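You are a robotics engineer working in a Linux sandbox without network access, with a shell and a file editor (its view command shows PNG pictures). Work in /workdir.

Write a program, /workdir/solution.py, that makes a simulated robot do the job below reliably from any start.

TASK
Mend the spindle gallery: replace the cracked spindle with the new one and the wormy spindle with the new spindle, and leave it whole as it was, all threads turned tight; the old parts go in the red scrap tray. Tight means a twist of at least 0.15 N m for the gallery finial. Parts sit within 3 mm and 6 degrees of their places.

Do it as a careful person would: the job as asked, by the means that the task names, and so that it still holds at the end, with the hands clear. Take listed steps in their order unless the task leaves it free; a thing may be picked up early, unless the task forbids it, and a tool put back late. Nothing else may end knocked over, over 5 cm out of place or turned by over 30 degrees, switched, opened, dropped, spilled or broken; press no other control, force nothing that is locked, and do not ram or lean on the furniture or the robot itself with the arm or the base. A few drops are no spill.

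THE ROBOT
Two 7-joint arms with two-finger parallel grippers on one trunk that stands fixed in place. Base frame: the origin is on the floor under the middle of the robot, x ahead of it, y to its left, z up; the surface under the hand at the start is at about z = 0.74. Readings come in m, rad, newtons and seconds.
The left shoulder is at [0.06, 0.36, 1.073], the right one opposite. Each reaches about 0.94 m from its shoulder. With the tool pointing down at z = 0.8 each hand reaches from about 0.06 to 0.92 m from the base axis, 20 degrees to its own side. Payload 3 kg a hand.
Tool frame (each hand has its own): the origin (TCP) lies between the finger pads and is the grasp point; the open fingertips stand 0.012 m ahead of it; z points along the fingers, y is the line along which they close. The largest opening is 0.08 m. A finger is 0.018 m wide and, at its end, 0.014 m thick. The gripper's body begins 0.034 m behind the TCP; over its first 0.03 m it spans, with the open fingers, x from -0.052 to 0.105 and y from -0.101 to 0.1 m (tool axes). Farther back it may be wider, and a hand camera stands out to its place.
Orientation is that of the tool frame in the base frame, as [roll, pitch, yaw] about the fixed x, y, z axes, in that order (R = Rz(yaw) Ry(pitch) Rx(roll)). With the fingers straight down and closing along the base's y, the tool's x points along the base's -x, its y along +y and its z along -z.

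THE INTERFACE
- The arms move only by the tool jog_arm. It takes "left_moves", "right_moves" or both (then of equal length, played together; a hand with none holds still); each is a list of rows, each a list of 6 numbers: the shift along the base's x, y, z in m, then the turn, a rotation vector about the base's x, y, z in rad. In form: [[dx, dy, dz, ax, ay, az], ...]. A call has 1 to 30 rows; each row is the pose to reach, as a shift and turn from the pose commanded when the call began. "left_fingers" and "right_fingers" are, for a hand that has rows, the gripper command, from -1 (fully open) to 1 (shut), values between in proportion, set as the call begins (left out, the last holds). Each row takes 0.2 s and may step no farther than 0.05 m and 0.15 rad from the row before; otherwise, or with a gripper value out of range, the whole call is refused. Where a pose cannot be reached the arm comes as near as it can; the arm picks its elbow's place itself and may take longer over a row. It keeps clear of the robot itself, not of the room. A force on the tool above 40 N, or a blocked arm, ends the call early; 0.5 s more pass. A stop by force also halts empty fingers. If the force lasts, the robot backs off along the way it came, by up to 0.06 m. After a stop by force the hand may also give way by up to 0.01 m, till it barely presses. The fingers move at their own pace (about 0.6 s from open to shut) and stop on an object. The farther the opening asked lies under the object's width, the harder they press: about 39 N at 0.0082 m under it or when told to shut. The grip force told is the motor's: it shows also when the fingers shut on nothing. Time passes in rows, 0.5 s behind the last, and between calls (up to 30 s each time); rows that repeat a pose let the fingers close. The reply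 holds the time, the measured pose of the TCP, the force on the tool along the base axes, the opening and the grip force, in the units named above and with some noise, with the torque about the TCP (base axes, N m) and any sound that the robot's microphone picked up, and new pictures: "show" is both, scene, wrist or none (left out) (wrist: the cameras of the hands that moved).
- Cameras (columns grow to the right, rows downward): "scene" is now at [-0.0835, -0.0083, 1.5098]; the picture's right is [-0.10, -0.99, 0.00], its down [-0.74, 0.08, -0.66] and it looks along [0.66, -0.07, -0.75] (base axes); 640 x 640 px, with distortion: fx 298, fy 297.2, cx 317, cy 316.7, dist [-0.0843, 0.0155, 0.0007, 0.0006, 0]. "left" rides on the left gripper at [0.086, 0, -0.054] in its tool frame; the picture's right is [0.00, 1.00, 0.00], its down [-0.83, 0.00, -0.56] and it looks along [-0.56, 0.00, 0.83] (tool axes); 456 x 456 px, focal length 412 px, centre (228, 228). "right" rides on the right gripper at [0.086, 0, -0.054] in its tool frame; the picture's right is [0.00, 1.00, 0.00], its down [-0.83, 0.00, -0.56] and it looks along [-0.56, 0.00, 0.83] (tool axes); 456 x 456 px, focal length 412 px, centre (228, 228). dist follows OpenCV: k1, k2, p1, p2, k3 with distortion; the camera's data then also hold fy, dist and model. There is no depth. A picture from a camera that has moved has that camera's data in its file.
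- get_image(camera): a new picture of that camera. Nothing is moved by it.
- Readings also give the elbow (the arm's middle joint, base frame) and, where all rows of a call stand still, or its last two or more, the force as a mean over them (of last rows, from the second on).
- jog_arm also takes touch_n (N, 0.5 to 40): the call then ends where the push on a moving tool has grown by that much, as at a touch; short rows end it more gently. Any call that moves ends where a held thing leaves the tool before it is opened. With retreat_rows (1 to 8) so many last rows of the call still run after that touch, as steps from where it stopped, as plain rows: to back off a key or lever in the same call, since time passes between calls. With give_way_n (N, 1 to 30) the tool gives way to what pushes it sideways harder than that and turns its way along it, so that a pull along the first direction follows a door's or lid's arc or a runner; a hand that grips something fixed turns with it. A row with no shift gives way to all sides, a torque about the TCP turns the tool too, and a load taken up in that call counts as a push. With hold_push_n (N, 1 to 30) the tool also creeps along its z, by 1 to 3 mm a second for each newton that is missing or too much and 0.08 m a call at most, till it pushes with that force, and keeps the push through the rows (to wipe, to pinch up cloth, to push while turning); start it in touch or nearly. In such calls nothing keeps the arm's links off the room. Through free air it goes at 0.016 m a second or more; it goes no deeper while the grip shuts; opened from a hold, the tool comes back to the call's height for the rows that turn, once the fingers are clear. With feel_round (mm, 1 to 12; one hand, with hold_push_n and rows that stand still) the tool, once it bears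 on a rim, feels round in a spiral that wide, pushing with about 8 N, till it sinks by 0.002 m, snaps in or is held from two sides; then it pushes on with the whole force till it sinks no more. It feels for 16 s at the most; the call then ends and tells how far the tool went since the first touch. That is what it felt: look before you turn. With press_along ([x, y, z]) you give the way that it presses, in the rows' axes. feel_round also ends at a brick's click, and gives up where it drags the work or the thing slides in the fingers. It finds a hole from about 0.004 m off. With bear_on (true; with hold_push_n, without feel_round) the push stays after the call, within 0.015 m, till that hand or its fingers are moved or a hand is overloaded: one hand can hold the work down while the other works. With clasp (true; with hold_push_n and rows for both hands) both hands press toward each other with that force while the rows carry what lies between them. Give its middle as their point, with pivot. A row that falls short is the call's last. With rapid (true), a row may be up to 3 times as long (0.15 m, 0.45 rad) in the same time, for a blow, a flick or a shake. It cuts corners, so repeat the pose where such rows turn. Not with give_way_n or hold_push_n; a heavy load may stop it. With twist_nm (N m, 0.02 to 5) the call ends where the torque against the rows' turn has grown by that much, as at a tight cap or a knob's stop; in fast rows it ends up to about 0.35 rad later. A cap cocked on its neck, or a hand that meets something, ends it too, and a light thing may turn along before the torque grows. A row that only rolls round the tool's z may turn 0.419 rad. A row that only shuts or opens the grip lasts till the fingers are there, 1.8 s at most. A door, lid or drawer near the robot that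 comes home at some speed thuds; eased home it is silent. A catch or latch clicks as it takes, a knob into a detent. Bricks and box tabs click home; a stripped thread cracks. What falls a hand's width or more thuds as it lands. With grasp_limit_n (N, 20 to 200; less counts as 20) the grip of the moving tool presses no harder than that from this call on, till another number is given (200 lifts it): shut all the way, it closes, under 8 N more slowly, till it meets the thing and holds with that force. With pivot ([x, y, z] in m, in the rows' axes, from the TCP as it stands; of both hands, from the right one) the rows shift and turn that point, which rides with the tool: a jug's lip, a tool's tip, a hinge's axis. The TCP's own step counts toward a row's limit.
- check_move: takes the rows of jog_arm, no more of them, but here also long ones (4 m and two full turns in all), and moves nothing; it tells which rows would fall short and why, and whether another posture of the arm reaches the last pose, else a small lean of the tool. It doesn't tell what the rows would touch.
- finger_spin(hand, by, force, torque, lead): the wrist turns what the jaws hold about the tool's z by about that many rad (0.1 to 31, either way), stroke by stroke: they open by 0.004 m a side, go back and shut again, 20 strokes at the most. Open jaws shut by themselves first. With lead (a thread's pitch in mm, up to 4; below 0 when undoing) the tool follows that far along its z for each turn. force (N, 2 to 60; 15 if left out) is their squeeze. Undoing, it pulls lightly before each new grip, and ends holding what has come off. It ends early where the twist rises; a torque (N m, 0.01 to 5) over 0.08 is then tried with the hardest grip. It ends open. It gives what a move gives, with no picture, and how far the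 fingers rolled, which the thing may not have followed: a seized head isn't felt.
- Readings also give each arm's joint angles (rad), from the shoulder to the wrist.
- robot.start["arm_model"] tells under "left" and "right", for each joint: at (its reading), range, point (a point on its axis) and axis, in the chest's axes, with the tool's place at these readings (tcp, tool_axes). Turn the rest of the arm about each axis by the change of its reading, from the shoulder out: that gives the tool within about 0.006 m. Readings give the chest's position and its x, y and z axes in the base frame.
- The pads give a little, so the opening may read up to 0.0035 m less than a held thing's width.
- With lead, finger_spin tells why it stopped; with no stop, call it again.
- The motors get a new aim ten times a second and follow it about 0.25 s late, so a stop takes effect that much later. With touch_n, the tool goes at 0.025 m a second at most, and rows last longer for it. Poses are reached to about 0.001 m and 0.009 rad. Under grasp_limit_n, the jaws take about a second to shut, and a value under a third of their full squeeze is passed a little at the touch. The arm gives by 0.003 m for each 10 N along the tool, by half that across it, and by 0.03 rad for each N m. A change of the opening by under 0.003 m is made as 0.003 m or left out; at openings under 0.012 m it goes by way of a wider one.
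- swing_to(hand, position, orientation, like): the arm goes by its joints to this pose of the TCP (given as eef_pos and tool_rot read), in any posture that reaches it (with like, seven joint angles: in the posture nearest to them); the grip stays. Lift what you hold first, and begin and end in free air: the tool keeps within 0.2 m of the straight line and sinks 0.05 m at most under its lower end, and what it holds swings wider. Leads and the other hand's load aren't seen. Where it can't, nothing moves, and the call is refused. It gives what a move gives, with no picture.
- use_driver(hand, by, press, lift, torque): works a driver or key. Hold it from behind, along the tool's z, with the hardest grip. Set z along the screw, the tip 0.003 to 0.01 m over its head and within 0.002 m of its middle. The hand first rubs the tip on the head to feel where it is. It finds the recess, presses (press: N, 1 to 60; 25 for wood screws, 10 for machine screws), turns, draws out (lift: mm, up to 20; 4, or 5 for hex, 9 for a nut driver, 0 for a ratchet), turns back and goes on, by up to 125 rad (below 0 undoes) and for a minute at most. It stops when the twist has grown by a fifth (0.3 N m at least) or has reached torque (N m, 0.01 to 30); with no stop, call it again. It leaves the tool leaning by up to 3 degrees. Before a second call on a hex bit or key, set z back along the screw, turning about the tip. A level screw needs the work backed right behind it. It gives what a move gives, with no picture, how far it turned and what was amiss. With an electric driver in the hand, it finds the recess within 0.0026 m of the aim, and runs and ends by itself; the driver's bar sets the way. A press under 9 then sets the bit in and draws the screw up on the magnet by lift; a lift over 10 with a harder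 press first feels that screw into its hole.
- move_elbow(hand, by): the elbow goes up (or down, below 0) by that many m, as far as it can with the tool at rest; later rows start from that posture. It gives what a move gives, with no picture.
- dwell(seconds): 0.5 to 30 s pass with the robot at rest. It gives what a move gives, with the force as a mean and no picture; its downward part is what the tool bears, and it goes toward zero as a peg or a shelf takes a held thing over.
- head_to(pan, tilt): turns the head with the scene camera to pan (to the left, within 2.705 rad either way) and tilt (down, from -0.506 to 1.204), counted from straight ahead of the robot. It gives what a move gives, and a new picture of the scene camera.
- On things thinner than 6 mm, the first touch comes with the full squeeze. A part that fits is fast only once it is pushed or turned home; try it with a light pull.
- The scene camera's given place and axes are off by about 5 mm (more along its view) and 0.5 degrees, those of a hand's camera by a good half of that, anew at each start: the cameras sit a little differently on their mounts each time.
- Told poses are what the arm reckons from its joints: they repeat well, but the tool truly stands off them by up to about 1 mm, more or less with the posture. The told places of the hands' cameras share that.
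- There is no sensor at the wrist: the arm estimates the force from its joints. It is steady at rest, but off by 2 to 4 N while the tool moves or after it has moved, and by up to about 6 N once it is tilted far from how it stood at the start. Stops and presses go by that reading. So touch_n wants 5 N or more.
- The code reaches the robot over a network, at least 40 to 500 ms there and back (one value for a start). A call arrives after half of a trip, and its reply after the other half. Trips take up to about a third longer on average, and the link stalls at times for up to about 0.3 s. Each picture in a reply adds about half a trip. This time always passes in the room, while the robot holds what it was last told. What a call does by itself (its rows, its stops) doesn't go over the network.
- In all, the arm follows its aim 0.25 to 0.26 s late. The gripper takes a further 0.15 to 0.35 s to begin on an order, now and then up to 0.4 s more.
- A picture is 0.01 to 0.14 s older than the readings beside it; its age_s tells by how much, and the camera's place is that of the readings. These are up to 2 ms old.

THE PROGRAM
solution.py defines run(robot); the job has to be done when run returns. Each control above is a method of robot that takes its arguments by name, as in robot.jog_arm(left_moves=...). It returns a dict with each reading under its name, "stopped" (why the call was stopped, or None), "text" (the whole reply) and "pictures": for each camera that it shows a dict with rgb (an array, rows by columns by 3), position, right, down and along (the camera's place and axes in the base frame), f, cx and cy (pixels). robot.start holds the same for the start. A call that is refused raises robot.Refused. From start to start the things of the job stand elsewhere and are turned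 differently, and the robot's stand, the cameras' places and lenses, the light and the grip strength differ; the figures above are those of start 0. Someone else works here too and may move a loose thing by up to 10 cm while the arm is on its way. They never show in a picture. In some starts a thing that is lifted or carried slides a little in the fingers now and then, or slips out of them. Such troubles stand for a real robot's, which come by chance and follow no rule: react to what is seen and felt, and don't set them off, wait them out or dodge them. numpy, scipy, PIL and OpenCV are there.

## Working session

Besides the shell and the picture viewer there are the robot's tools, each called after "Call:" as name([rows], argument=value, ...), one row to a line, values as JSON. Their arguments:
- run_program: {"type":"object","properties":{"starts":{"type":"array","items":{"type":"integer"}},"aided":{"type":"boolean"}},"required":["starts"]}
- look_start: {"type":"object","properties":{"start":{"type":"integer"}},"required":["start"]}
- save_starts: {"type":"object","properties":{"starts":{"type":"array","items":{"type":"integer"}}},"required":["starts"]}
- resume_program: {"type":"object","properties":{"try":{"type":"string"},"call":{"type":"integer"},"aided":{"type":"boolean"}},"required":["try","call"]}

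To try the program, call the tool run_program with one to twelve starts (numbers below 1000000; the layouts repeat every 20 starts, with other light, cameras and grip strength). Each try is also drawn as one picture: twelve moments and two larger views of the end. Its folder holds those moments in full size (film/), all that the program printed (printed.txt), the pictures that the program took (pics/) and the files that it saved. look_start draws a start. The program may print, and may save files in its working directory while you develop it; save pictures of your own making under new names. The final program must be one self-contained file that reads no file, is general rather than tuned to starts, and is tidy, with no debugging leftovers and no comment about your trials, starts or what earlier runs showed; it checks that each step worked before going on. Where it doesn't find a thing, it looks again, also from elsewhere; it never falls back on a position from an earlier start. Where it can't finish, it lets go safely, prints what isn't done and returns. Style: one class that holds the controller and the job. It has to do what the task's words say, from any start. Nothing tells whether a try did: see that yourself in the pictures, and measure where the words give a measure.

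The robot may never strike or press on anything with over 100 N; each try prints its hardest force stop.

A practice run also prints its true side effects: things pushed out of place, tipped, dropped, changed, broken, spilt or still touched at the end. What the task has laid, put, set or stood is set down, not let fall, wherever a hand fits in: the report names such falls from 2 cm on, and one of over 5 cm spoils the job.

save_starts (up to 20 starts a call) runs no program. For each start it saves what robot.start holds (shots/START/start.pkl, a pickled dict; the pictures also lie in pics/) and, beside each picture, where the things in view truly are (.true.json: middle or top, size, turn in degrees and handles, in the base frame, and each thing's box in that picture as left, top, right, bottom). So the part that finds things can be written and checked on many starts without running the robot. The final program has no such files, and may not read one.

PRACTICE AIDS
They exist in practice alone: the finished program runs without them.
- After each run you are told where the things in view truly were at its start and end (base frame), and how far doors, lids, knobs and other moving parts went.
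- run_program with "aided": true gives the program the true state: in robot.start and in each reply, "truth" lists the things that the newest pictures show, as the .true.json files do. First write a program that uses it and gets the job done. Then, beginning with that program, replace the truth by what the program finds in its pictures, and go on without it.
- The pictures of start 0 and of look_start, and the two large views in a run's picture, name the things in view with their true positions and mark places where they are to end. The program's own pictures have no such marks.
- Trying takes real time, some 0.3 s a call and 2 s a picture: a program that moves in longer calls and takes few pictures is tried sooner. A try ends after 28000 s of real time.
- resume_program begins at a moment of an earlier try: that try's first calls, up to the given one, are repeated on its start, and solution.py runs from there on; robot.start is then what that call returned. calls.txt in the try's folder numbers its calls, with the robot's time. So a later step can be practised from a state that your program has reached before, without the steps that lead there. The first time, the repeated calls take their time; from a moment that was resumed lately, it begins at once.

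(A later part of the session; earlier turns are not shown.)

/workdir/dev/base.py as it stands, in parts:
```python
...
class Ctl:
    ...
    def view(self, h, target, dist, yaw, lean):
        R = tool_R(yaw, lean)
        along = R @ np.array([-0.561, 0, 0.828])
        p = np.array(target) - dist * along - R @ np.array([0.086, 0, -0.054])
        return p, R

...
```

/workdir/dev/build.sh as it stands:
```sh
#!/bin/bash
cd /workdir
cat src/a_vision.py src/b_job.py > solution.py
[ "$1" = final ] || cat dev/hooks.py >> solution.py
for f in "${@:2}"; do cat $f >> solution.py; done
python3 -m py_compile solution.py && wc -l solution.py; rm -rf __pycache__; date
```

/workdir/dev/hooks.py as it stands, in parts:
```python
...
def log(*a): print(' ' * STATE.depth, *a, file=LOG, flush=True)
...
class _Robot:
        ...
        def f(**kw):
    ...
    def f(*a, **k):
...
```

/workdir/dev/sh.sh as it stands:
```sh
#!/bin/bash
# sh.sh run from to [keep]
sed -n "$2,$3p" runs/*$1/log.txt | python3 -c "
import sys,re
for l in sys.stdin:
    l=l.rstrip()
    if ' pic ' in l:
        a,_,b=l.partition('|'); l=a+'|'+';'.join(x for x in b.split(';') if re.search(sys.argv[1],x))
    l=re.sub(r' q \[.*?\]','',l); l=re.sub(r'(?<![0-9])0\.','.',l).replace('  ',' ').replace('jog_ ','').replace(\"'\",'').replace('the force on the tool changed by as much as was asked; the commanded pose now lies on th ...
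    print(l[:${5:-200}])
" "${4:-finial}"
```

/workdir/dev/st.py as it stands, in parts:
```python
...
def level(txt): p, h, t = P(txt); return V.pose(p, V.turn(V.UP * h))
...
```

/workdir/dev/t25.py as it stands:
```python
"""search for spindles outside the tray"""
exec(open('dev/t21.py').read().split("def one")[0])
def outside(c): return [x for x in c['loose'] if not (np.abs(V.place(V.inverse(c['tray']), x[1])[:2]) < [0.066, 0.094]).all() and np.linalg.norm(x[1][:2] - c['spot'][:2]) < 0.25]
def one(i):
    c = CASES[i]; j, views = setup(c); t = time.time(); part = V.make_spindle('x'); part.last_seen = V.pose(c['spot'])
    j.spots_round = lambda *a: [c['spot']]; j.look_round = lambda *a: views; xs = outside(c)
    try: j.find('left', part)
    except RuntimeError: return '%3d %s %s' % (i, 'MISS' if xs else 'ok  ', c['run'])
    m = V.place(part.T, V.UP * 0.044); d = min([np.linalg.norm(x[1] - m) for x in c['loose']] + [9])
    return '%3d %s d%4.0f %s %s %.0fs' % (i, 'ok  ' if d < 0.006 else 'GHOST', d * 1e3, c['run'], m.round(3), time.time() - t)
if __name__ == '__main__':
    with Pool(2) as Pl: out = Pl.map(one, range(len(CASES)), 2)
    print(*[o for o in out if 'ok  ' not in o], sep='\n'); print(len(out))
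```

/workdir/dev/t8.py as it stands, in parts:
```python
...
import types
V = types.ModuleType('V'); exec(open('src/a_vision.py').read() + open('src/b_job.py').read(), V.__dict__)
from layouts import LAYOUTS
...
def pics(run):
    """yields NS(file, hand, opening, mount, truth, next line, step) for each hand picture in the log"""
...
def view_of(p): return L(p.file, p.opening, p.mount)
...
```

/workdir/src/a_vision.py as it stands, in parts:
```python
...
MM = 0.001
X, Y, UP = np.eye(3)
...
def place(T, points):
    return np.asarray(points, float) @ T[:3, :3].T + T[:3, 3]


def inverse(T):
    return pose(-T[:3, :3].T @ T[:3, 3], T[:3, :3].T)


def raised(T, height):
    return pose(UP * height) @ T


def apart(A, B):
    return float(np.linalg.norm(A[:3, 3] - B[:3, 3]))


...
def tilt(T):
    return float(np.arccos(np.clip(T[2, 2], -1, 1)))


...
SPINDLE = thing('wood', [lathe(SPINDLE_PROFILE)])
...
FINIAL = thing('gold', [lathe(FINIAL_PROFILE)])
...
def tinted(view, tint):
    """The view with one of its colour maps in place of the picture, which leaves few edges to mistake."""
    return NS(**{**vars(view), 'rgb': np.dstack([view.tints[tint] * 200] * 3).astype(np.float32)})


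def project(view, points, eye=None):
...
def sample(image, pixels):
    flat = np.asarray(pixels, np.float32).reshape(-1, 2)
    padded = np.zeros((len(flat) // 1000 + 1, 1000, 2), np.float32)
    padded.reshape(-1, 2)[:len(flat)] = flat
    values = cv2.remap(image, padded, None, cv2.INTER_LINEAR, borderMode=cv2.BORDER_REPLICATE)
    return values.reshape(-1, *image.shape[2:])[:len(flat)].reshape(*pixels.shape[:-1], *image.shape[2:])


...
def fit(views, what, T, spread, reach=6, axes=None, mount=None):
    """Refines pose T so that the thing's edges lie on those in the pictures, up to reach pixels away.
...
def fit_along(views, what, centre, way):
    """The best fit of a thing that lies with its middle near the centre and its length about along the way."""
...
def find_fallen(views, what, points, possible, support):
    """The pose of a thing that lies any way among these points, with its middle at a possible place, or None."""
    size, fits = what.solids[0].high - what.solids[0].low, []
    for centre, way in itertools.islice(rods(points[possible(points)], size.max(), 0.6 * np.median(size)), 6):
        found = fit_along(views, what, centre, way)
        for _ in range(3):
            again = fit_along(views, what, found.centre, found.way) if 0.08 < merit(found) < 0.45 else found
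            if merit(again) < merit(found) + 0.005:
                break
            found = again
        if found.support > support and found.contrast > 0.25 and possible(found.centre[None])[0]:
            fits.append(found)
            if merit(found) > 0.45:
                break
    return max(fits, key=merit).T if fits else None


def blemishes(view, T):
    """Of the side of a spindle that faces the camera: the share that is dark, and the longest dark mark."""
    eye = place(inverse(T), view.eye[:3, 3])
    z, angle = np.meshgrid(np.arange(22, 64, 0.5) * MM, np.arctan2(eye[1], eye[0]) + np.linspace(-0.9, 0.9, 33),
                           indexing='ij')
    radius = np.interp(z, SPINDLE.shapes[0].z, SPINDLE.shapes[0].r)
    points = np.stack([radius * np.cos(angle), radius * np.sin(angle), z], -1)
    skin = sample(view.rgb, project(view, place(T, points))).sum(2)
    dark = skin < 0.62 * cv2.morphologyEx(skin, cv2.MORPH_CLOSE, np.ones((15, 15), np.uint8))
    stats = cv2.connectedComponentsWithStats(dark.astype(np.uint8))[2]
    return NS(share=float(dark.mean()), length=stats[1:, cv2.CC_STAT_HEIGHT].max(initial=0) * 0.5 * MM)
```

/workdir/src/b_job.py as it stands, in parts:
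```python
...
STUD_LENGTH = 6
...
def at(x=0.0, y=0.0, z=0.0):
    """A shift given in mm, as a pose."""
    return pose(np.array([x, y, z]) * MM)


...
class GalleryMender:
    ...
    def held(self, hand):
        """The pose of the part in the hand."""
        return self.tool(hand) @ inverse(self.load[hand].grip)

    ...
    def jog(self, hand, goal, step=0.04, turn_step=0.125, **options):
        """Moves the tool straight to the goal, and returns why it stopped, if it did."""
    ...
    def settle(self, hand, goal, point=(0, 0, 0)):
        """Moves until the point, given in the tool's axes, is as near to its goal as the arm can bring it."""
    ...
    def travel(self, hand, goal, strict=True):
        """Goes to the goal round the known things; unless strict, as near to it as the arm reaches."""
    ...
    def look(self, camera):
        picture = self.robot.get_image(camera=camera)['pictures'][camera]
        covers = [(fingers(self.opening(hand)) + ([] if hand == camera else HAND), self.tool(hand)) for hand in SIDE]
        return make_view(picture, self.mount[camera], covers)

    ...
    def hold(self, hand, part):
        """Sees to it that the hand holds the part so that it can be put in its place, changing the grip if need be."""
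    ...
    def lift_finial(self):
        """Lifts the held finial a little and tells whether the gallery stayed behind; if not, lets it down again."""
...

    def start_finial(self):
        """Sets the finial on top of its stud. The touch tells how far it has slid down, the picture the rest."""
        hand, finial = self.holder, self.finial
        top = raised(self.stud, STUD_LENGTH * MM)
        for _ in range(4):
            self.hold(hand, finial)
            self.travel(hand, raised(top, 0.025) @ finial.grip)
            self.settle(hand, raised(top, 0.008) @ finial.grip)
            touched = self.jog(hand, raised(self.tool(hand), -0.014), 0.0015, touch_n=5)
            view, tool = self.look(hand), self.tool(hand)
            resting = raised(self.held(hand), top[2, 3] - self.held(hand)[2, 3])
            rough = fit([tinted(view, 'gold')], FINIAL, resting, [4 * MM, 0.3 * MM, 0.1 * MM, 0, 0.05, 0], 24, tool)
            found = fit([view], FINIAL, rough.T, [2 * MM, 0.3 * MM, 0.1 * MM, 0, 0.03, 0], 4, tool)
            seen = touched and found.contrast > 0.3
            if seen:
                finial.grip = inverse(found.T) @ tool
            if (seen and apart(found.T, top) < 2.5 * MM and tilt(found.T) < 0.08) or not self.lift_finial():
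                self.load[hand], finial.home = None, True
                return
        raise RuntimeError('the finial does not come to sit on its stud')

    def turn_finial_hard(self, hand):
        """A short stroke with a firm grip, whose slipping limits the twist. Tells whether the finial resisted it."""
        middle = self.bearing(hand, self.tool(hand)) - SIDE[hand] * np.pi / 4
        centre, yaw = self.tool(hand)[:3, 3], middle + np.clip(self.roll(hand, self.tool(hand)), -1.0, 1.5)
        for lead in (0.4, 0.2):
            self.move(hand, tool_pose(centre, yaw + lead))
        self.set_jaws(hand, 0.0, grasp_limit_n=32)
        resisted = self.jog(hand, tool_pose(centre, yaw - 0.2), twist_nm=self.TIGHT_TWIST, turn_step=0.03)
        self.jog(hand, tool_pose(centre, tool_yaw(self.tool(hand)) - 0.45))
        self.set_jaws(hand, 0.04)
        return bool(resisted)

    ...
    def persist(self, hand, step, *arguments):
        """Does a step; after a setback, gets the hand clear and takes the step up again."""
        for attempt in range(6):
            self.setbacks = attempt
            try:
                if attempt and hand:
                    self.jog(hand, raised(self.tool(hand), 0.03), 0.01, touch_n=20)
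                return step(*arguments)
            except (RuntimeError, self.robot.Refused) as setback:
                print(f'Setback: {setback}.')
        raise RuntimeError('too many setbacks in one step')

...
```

```bash
cd /workdir && f=$(ls runs/023_start55/pics/*_right.png | tail -1); python3 - "$f" <<'EOF'
import cv2, sys
im = cv2.rotate(cv2.imread(sys.argv[1]), cv2.ROTATE_180); cv2.imwrite('pics/x.png', cv2.resize(im[60:400], None, fx=2, fy=2, interpolation=cv2.INTER_CUBIC))
EOF
grep -h "< {" runs/02[0-3]*/log.txt | grep -oE "[0-9]\.[0-9]{3}/[0-9]+" | awk -F/ '{k=($1==0)?"0":($1<0.01)?"<.01":($1<0.02)?"<.02":($1<0.04)?"<.04":($1<0.06)?"<.06":($1<0.12)?"<.12":"big"; c[k]++} END {for (k in c) print k, c[k]}'
```

```text
<.01 1
<.12 38
<.04 1
big 39
<.06 3
0 334
```

View /workdir/pics/x.png

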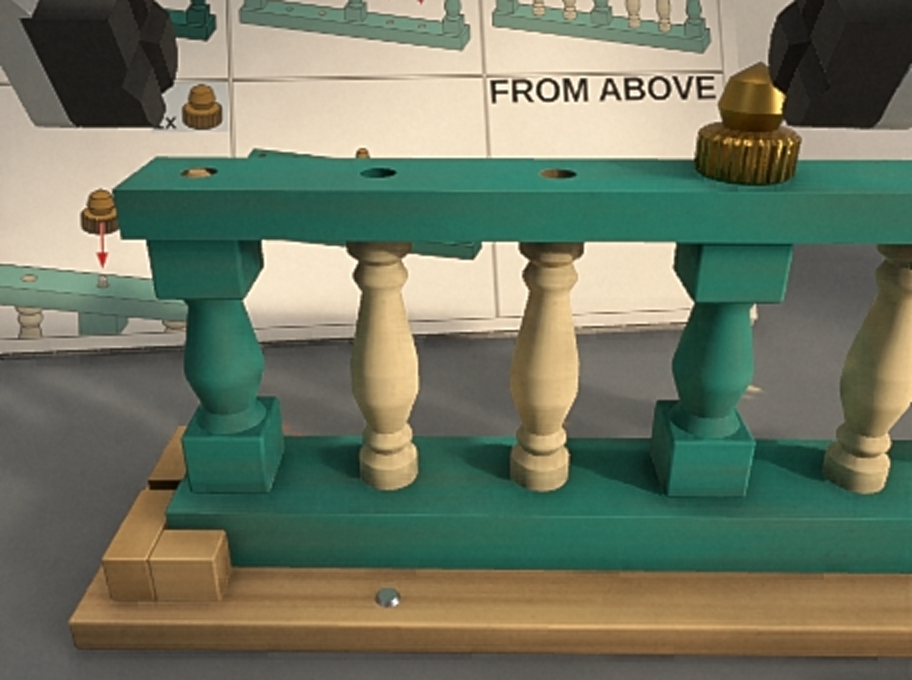

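```bash
cd /workdir && cat > dev/t30.py <<'EOF'
exec(open('dev/st.py').read())
import collections
from multiprocessing import Pool
def blem(view, T, span):
    eye = V.place(V.inverse(T), view.eye[:3, 3])
    z, angle = np.meshgrid(np.arange(22, 64, 0.5) * MM, np.arctan2(eye[1], eye[0]) + np.linspace(-span, span, 33), indexing='ij')
    radius = np.interp(z, V.SPINDLE.shapes[0].z, V.SPINDLE.shapes[0].r)
    points = np.stack([radius * np.cos(angle), radius * np.sin(angle), z], -1)
    skin = V.sample(view.rgb, V.project(view, V.place(T, points))).sum(2)
    dark = skin < 0.62 * cv2.morphologyEx(skin, cv2.MORPH_CLOSE, np.ones((15, 15), np.uint8))
    stats = cv2.connectedComponentsWithStats(dark.astype(np.uint8))[2]
    return dark.mean(), stats[1:, cv2.CC_STAT_HEIGHT].max(initial=0) * 0.5
def one(run):
    lines = open(run + '/log.txt').read().split('\n'); out = []
    for p in pics(run):
        if 'rate_spindles' not in p.steps: continue
        i = [k for k, l in enumerate(lines) if '#%d pic' % p.call in l][0]
        m = [l for l in lines[i:i + 10] if '< measure_base' in l]
        if not m: continue
        base = level(m[0]); v = view_of(p); side = np.sign(V.place(V.inverse(base), v.eye[:3, 3])[1])
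        for slot in (52 * side, 102 * side):
            seat = base @ V.at(0, slot, 22); f = V.fit([v], V.SPINDLE, seat, [MM, MM, 2 * MM, 0.03, 0.03, 0])
            kind = 'sound' if 'examine' not in p.steps else {102: 'cracked', -52: 'wormy'}.get(slot, 'sound')
            out.append((kind, [blem(v, T, s) for T in (seat, f.T) for s in (0.9, 0.75)], run, p.call))
    return out
with Pool(2) as Pl: out = sum(Pl.map(one, sorted(glob.glob('runs/02*'))), [])
for kind in ('sound', 'wormy', 'cracked'):
    a = np.array([o[1] for o in out if o[0] == kind]); print(kind, len(a))
    for k, name in enumerate(('seat .9', 'seat .75', 'fit .9', 'fit .75')): print('  ', name, np.sort(a[:, k, 0])[[0, 1, len(a) // 2, -3, -2, -1]].round(3), a[:, k, 1].min(), a[:, k, 1].max())
EOF
time python3 dev/t30.py
```

```text
sound 336
   seat .9 [0.    0.    0.    0.001 0.001 0.028] 0.0 15.0
   seat .75 [0.    0.    0.    0.004 0.021 0.021] 0.0 25.5
   fit .9 [0.    0.    0.    0.001 0.016 0.026] 0.0 14.5
   fit .75 [0.    0.    0.    0.003 0.021 0.028] 0.0 25.5
wormy 40
   seat .9 [0.051 0.053 0.079 0.098 0.099 0.1  ] 4.5 6.0
   seat .75 [0.041 0.046 0.064 0.082 0.082 0.083] 4.0 7.0
   fit .9 [0.054 0.055 0.079 0.1   0.102 0.105] 4.5 6.5
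   fit .75 [0.043 0.046 0.064 0.083 0.086 0.086] 4.0 6.5
cracked 40
   seat .9 [0.114 0.119 0.159 0.177 0.177 0.181] 38.0 42.0
   seat .75 [0.126 0.132 0.175 0.198 0.198 0.2  ] 38.0 42.0
   fit .9 [0.115 0.117 0.162 0.179 0.179 0.184] 37.5 42.0
   fit .75 [0.126 0.132 0.176 0.197 0.197 0.199] 37.5 42.0
real	0m15.564s
user	0m28.115s
sys	0m0.532s
```

```bash
cd /workdir && sed -i 's/dark = skin < 0.62 \* cv2.morphologyEx(skin, cv2.MORPH_CLOSE, np.ones((15, 15), np.uint8))/dark = skin < 0.62 * cv2.morphologyEx(np.pad(skin, 8, "edge"), cv2.MORPH_CLOSE, np.ones((15, 15), np.uint8))[8:-8, 8:-8]/; s/(0.9, 0.75)/(0.9, 1.0)/' dev/t30.py && python3 dev/t30.py
```

```text
sound 336
   seat .9 [0. 0. 0. 0. 0. 0.] 0.0 0.0
   seat .75 [0. 0. 0. 0. 0. 0.] 0.0 0.0
   fit .9 [0. 0. 0. 0. 0. 0.] 0.0 0.0
   fit .75 [0. 0. 0. 0. 0. 0.] 0.0 0.0
wormy 40
   seat .9 [0.039 0.041 0.069 0.086 0.088 0.088] 4.0 5.5
   seat .75 [0.041 0.043 0.071 0.088 0.092 0.093] 4.0 5.5
   fit .9 [0.037 0.044 0.066 0.085 0.086 0.086] 4.0 5.0
   fit .75 [0.036 0.044 0.07  0.088 0.088 0.088] 4.0 5.0
cracked 40
   seat .9 [0.103 0.112 0.148 0.167 0.168 0.169] 37.0 42.0
   seat .75 [0.096 0.104 0.137 0.155 0.157 0.159] 37.0 42.0
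   fit .9 [0.102 0.109 0.149 0.166 0.167 0.17 ] 37.0 42.0
   fit .75 [0.1   0.105 0.138 0.156 0.156 0.158] 37.5 42.0
```

```bash
cd /workdir && python3 - <<'EOF'
s = open('src/a_vision.py').read()
old = s[s.index("    skin = sample(view.rgb, project(view, place(T, points))).sum(2)"):s.index("    stats = cv2.connected")]
new = '''    shade = np.pad(sample(view.rgb, project(view, place(T, points))).sum(2), 8, 'edge')
    dark = (shade < 0.62 * cv2.morphologyEx(shade, cv2.MORPH_CLOSE, np.ones((15, 15), np.uint8)))[8:-8, 8:-8]
'''
s = s.replace(old, new)
open('src/a_vision.py', 'w').write(s)
s = open('src/b_job.py').read()
old = s[s.index('    def start_finial(self'):s.index('    def turn_finial_hard(self')]
new = '''    def start_finial(self):
        """Sets the finial on top of its stud. The touch tells how far it has slid down, the picture the rest."""
        hand, finial = self.holder, self.finial
        top = raised(self.stud, STUD_LENGTH * MM)
        for _ in range(4):
            self.hold(hand, finial)
            self.travel(hand, raised(top, 0.025) @ finial.grip)
            self.settle(hand, raised(top, 0.008) @ finial.grip)
            for _ in range(2):
                touched = self.jog(hand, raised(self.tool(hand), -0.014), 0.0015, touch_n=5)
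                if not touched or self.held(hand)[2, 3] < top[2, 3] + 0.3 * MM:
                    break
            view, tool = self.look(hand), self.tool(hand)
            resting = raised(self.held(hand), top[2, 3] - self.held(hand)[2, 3])
            rough = fit([tinted(view, 'gold')], FINIAL, resting, [4 * MM, 0.3 * MM, 0.1 * MM, 0, 0.05, 0], 24, tool)
            found = fit([view], FINIAL, rough.T, [2 * MM, 0.3 * MM, 0.1 * MM, 0, 0.03, 0], 4, tool)
            seen = touched and found.contrast > 0.3
            if seen:
                finial.grip = inverse(found.T) @ tool
            if (seen and apart(found.T, top) < 4 * MM and tilt(found.T) < 0.08) or not self.lift_finial():
                self.load[hand], finial.home = None, True
                return
        raise RuntimeError('the finial does not come to sit on its stud')

'''
s = s.replace(old, new)
open('src/b_job.py', 'w').write(s)
EOF
grep -nE "XX|< find|< plan |> lay_aside|< free_place|shove_clear|< scrap|DROP" runs/023_start53/log.txt | cut -c1-150; grep -c check runs/023_start53/log.txt
```

```text
115:  < scrap []
218:  > lay_aside right
220:   < free_place <[0.4791 0.0356 0.7553] h-90.0 t180.0>
262:   < scrap []
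288:   DROP cracked spindle <[0.6214 0.0961 0.7941] h-0.1 t0.4>
291:   XX scrap_spindle the cracked spindle slipped out of the left hand
300:   < scrap []
403:    < find <[0.6201 0.0975 0.7744] h170.4 t0.6>
408:    < plan <[0.6194 0.0971 0.8574] h89.5 t145.6> cost 0.29 lean 0.60 open 0.032 [0.    0.    0.083]
593:    XX lay_in_tray the left hand did not get through (out of reach)
602:   < scrap []
678:   < scrap ['<[ 0.4775 -0.0824  0.7543] h-139.9 t90.0>']
835:   < scrap ['<[ 0.4771 -0.083   0.7543] h-139.9 t90.0>']
882:    DROP wormy spindle <[ 0.5198 -0.0404  0.8   ] h0.5 t1.2>
885:    XX lay_in_tray the wormy spindle slipped out of the left hand
895:   < scrap ['<[ 0.4817 -0.0925  0.7543] h-144.4 t90.0>']
967:    < find <[ 0.5324 -0.0283  0.7893] h-86.4 t117.9>
972:    < plan <[ 0.532  -0.0252  0.7904] h80.9 t171.4> cost 1.06 lean -2.22 open 0.037 [0.0024 0.     0.0022]
1024:   < scrap ['<[ 0.4847 -0.1224  0.7543] h-99.0 t90.0>', '<[ 0.4877 -0.0904  0.7543] h-146.6 t90.0>']
1231:  < scrap ['<[ 0.4855 -0.1224  0.7543] h-103.5 t90.0>', '<[ 0.482  -0.0916  0.7543] h-145.7 t90.0>']
1238:     < plan <[0.4794 0.0361 0.754 ] h-90.0 t180.0> cost 0.18 lean -0.00 open 0.037 [0.    0.    0.014]
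186
```

```bash
cd /workdir && for f in runs/023_*/log.txt; do echo -n "${f:14:2}: "; awk '/> find/{n=0;on=1} /> look_round/{n++} /< find/{printf "%d looks %s %s %s %s %s; ", n, $3,$4,$5,$6,$7}' $f; echo; done; dev/sh.sh 023_start53 304 345 'cracked' 170 | grep -v "park\|swin"; dev/sh.sh 023_start53 586 593 xx 330
```

```text
41: 1 looks <[ 0.6357 -0.1029 0.7613] h-172.1; 1 looks <[ 0.6735 -0.0341 0.8882] h-91.9; 1 looks <[ 0.5949 -0.3038 0.7401] h0.0; 
44: 2 looks <[0.6201 0.1467 0.7743] h22.6 t0.5>; 
47: 1 looks <[0.5699 0.016 0.7522] h15.6 t90.9>; 1 looks <[ 0.5932 -0.113 0.7497] h32.5; 
49: 1 looks <[0.6651 0.0346 0.7504] h49.7 t90.7>; 1 looks <[ 0.6007 -0.0758 0.7582] h-77.4; 
51: 1 looks <[0.6201 0.075 0.7567] h27.5 t94.1>; 1 looks <[ 0.6109 -0.0945 0.7517] h-21.5; 
53: 2 looks <[0.6201 0.0975 0.7744] h170.4 t0.6>; 1 looks <[ 0.5324 -0.0283 0.7893] h-86.4; 
55: 1 looks <[0.6809 0.0215 0.7632] h13.9 t98.5>; 1 looks <[ 0.5389 -0.0879 0.7513] h-173.1; 
58: 1 looks <[0.5727 0.0221 0.7518] h7.6 t90.7>; 1 looks <[ 0.6138 -0.105 0.7498] h-177.3; 
62: 1 looks <[0.6465 0.032 0.7511] h37.1 t91.2>; 1 looks <[0.6544 0.0186 0.7512] h68.6 t91.1>; 1 looks <[0.648 0.0535 0.7513] h83.1 t91.0>; 
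66: 1 looks <[0.6055 0.0821 0.7514] h9.9 t91.0>; 1 looks <[0.5439 0.0677 0.7516] h11.9 t90.9>; 1 looks <[ 0.5493 -0.0392 0.7512] h-2.9; 
     #168 505.2s l n14 -> [.4202, .4089, 1.1013] [3.135, -.007, 3.14] F [1.8, 1.6, -1.5] Tz .08 o .0 18.7
    #170 509.9s l n1 {left_fingers: -1.0} -> [.4206, .4088, 1.1006] [-3.14, .003, -3.14] F [4.1, 1.4, 1.3] Tz .23 o .08 .0
    #171 513.6s l n13 -> [.6116, .2355, 1.0471] [3.141, -.005, 1.641] F [3.1, 1.8, -1.9] Tz .2 o .08 .1
    #172 pic left | cracked sp [.619, .097, .818] y-90 t0
    #173 517.8s l n13 -> [.6173, .096, 1.0796] [3.14, -.447, -3.14] F [1.2, 4.2, 1.6] Tz .32 o .08 .0
    #174 pic left | cracked sp [.619, .097, .818] y-90 t0
    #175 520.6s l n5 -> [.4563, .0961, 1.0321] [-3.135, .102, -3.14] F [-.7, .2, -1.0] Tz .09 o .08 .1
    #176 pic left | cracked sp [.619, .097, .818] y-90 t0
    #177 524.4s l n11 -> [.5841, -.0379, 1.0468] [3.129, .0, -1.843] F [-.1, 2.4, -.2] Tz .22 o .08 .0
    #178 pic left | cracked sp [.619, .097, .818] y-90 t0
   < look_round [4]
    fit wood <[.6188 .097 .8632] h-176.4 t156.9> s.21 c.28
    fit wood <[.619 .0973 .8641] h-176.4 t158.0> s.42 c.29
    fit wood <[.6531 .0995 .7828] h-176.4 t23.2> s.23 c.24
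    fit wood <[.6533 .0993 .7831] h-176.4 t22.9> s.43 c.23
    fit wood <[.6188 .097 .8632] h-176.7 t156.9> s.21 c.28
    fit wood <[.619 .0973 .8641] h-176.7 t157.9> s.43 c.29
    fit wood <[.6531 .0996 .7828] h-176.7 t23.2> s.23 c.24
    fit wood <[.6524 .0993 .7827] h-176.7 t22.4> s.42 c.24
    fit wood <[.6168 .098 .8184] h-174.6 t139.2> s.15 c.10
    fit wood <[.6168 .0973 .8175] h-174.6 t140.0> s.31 c.13
    fit wood <[.6498 .0974 .7854] h-174.5 t42.8> s.17 c.16
    fit wood <[.651 .0965 .7864] h-174.4 t43.9> s.33 c.17
    fit wood <[.8368 .0295 .7928] h83.4 t81.1> s.42 c.11
    fit wood <[.8363 .0299 .7925] h83.4 t80.0> s.40 c.11
    fit wood <[.8465 .1155 .8052] h83.5 t96.3> s.47 c.15
    fit wood <[.8486 .1153 .8052] h83.6 t96.1> s.45 c.14
    fit wood <[.647 .0897 .7841] h-162.6 t160.7> s.27 c.30
    fit wood <[.6473 .0903 .7844] h-162.5 t162.7> s.38 c.32
    fit wood <[.6677 .105 .7109] h-162.5 t18.1> s.21 c.24
    fit wood <[.6647 .1064 .7096] h-162.3 t16.6> s.49 c.20
    fit wood <[.6471 .093 .7922] h-152.7 t161.6> s.22 c.28
    fit wood <[.6455 .0928 .7917] h-152.7 t161.1> s.41 c.29
    fit wood <[.668 .1108 .7098] h-152.8 t20.1> s.24 c.26
    fit wood <[.6664 .1117 .7087] h-152.7 t19.3> s.42 c.22
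    fit wood <[.8148 .0607 .8245] h147.9 t129.7> s.44 c.14
    fit wood <[.8147 .0608 .8237] h147.9 t129.7> s.48 c.16
    fit wood <[.868 .0237 .7688] h148.1 t50.8> s.41 c.15
    fit wood <[.8689 .0232 .7699] h148.1 t51.4> s.38 c.17
    fit wood <[.8176 .238 .7544] h-65.4 t39.6> s.31 c.14
    #349 check left hand would fall short: row 3, 4 (row 3: joint 1 at its end (1 is at the shoulder); short by .052 m and .14 rad; another posture of the arm reaches the last pose)
    #350 check left hand would fall short: row 3, 4 (row 3: joint 1 at its end (1 is at the shoulder); short by .017 m and .052 rad; another posture of the arm reaches the last pose)
    #351 check left hand would fall short: row 3, 4 (row 3: joint 1 at its end (1 is at the shoulder); short by .039 m and .14 rad; another posture of the arm reaches the last pose)
  < tray_pose <[ .439 -.0917 .8169] h55.1 t174.3>
   #353 690.8s l n1 -> [.6202, .0983, .9069] [-3.142, .6, 1.566] F [.6, .5, -.9] Tz -.01 o .0184 26.1
   #354 694.3s l n11 -> [.4404, -.0914, .9072] [3.142, -.103, .967] F [.0, .1, -3.6] Tz .09 o .0177 27.0
   #355 695.6s l n2 -> [.4399, -.0906, .8868] [3.141, -.103, .965] F [.9, 3.3, -1.7] Tz .08 o .0177 27.4 !! left hand out of reach, approached as far as the arm can: row 2 (row 2: joint 1 at its end (1 is at the shoulder); short by .02 m and .017 rad)
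  XX lay_in_tray the left hand did not get through (out of reach)
```

```bash
cd /workdir && python3 - <<'EOF'
s = open('src/a_vision.py').read()
s = s.replace('''        found = fit_along(views, what, centre, way)
        for _ in range(3):
''', '''        steep = what is not FINIAL and abs(way[2]) > 0.75
        found = max((fit_along(views, what, centre, along) for along in ([way, UP] if steep else [way])), key=merit)
        for _ in range(3):
''')
open('src/a_vision.py', 'w').write(s)
s = open('src/b_job.py').read()
s = s.replace("            except (RuntimeError, self.robot.Refused) as setback:", "            except (RuntimeError, ValueError, self.robot.Refused) as setback:")
open('src/b_job.py', 'w').write(s)
EOF
python3 dev/t20.py 23 | tail -1; python3 dev/t25.py; awk 'length > 120 {print FILENAME": "FNR": "length}' src/*.py; cp src/b_job.py dev/b_job_v22.py; cp src/a_vision.py dev/a_vision_v22.py; dev/build.sh dev
```

```text
20 26
  1 GHOST d9000 023_start44 [0.62  0.146 0.818] 5s
  8 GHOST d9000 023_start53 [0.62  0.097 0.818] 4s
20
1736 solution.py
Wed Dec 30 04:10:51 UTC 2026
```

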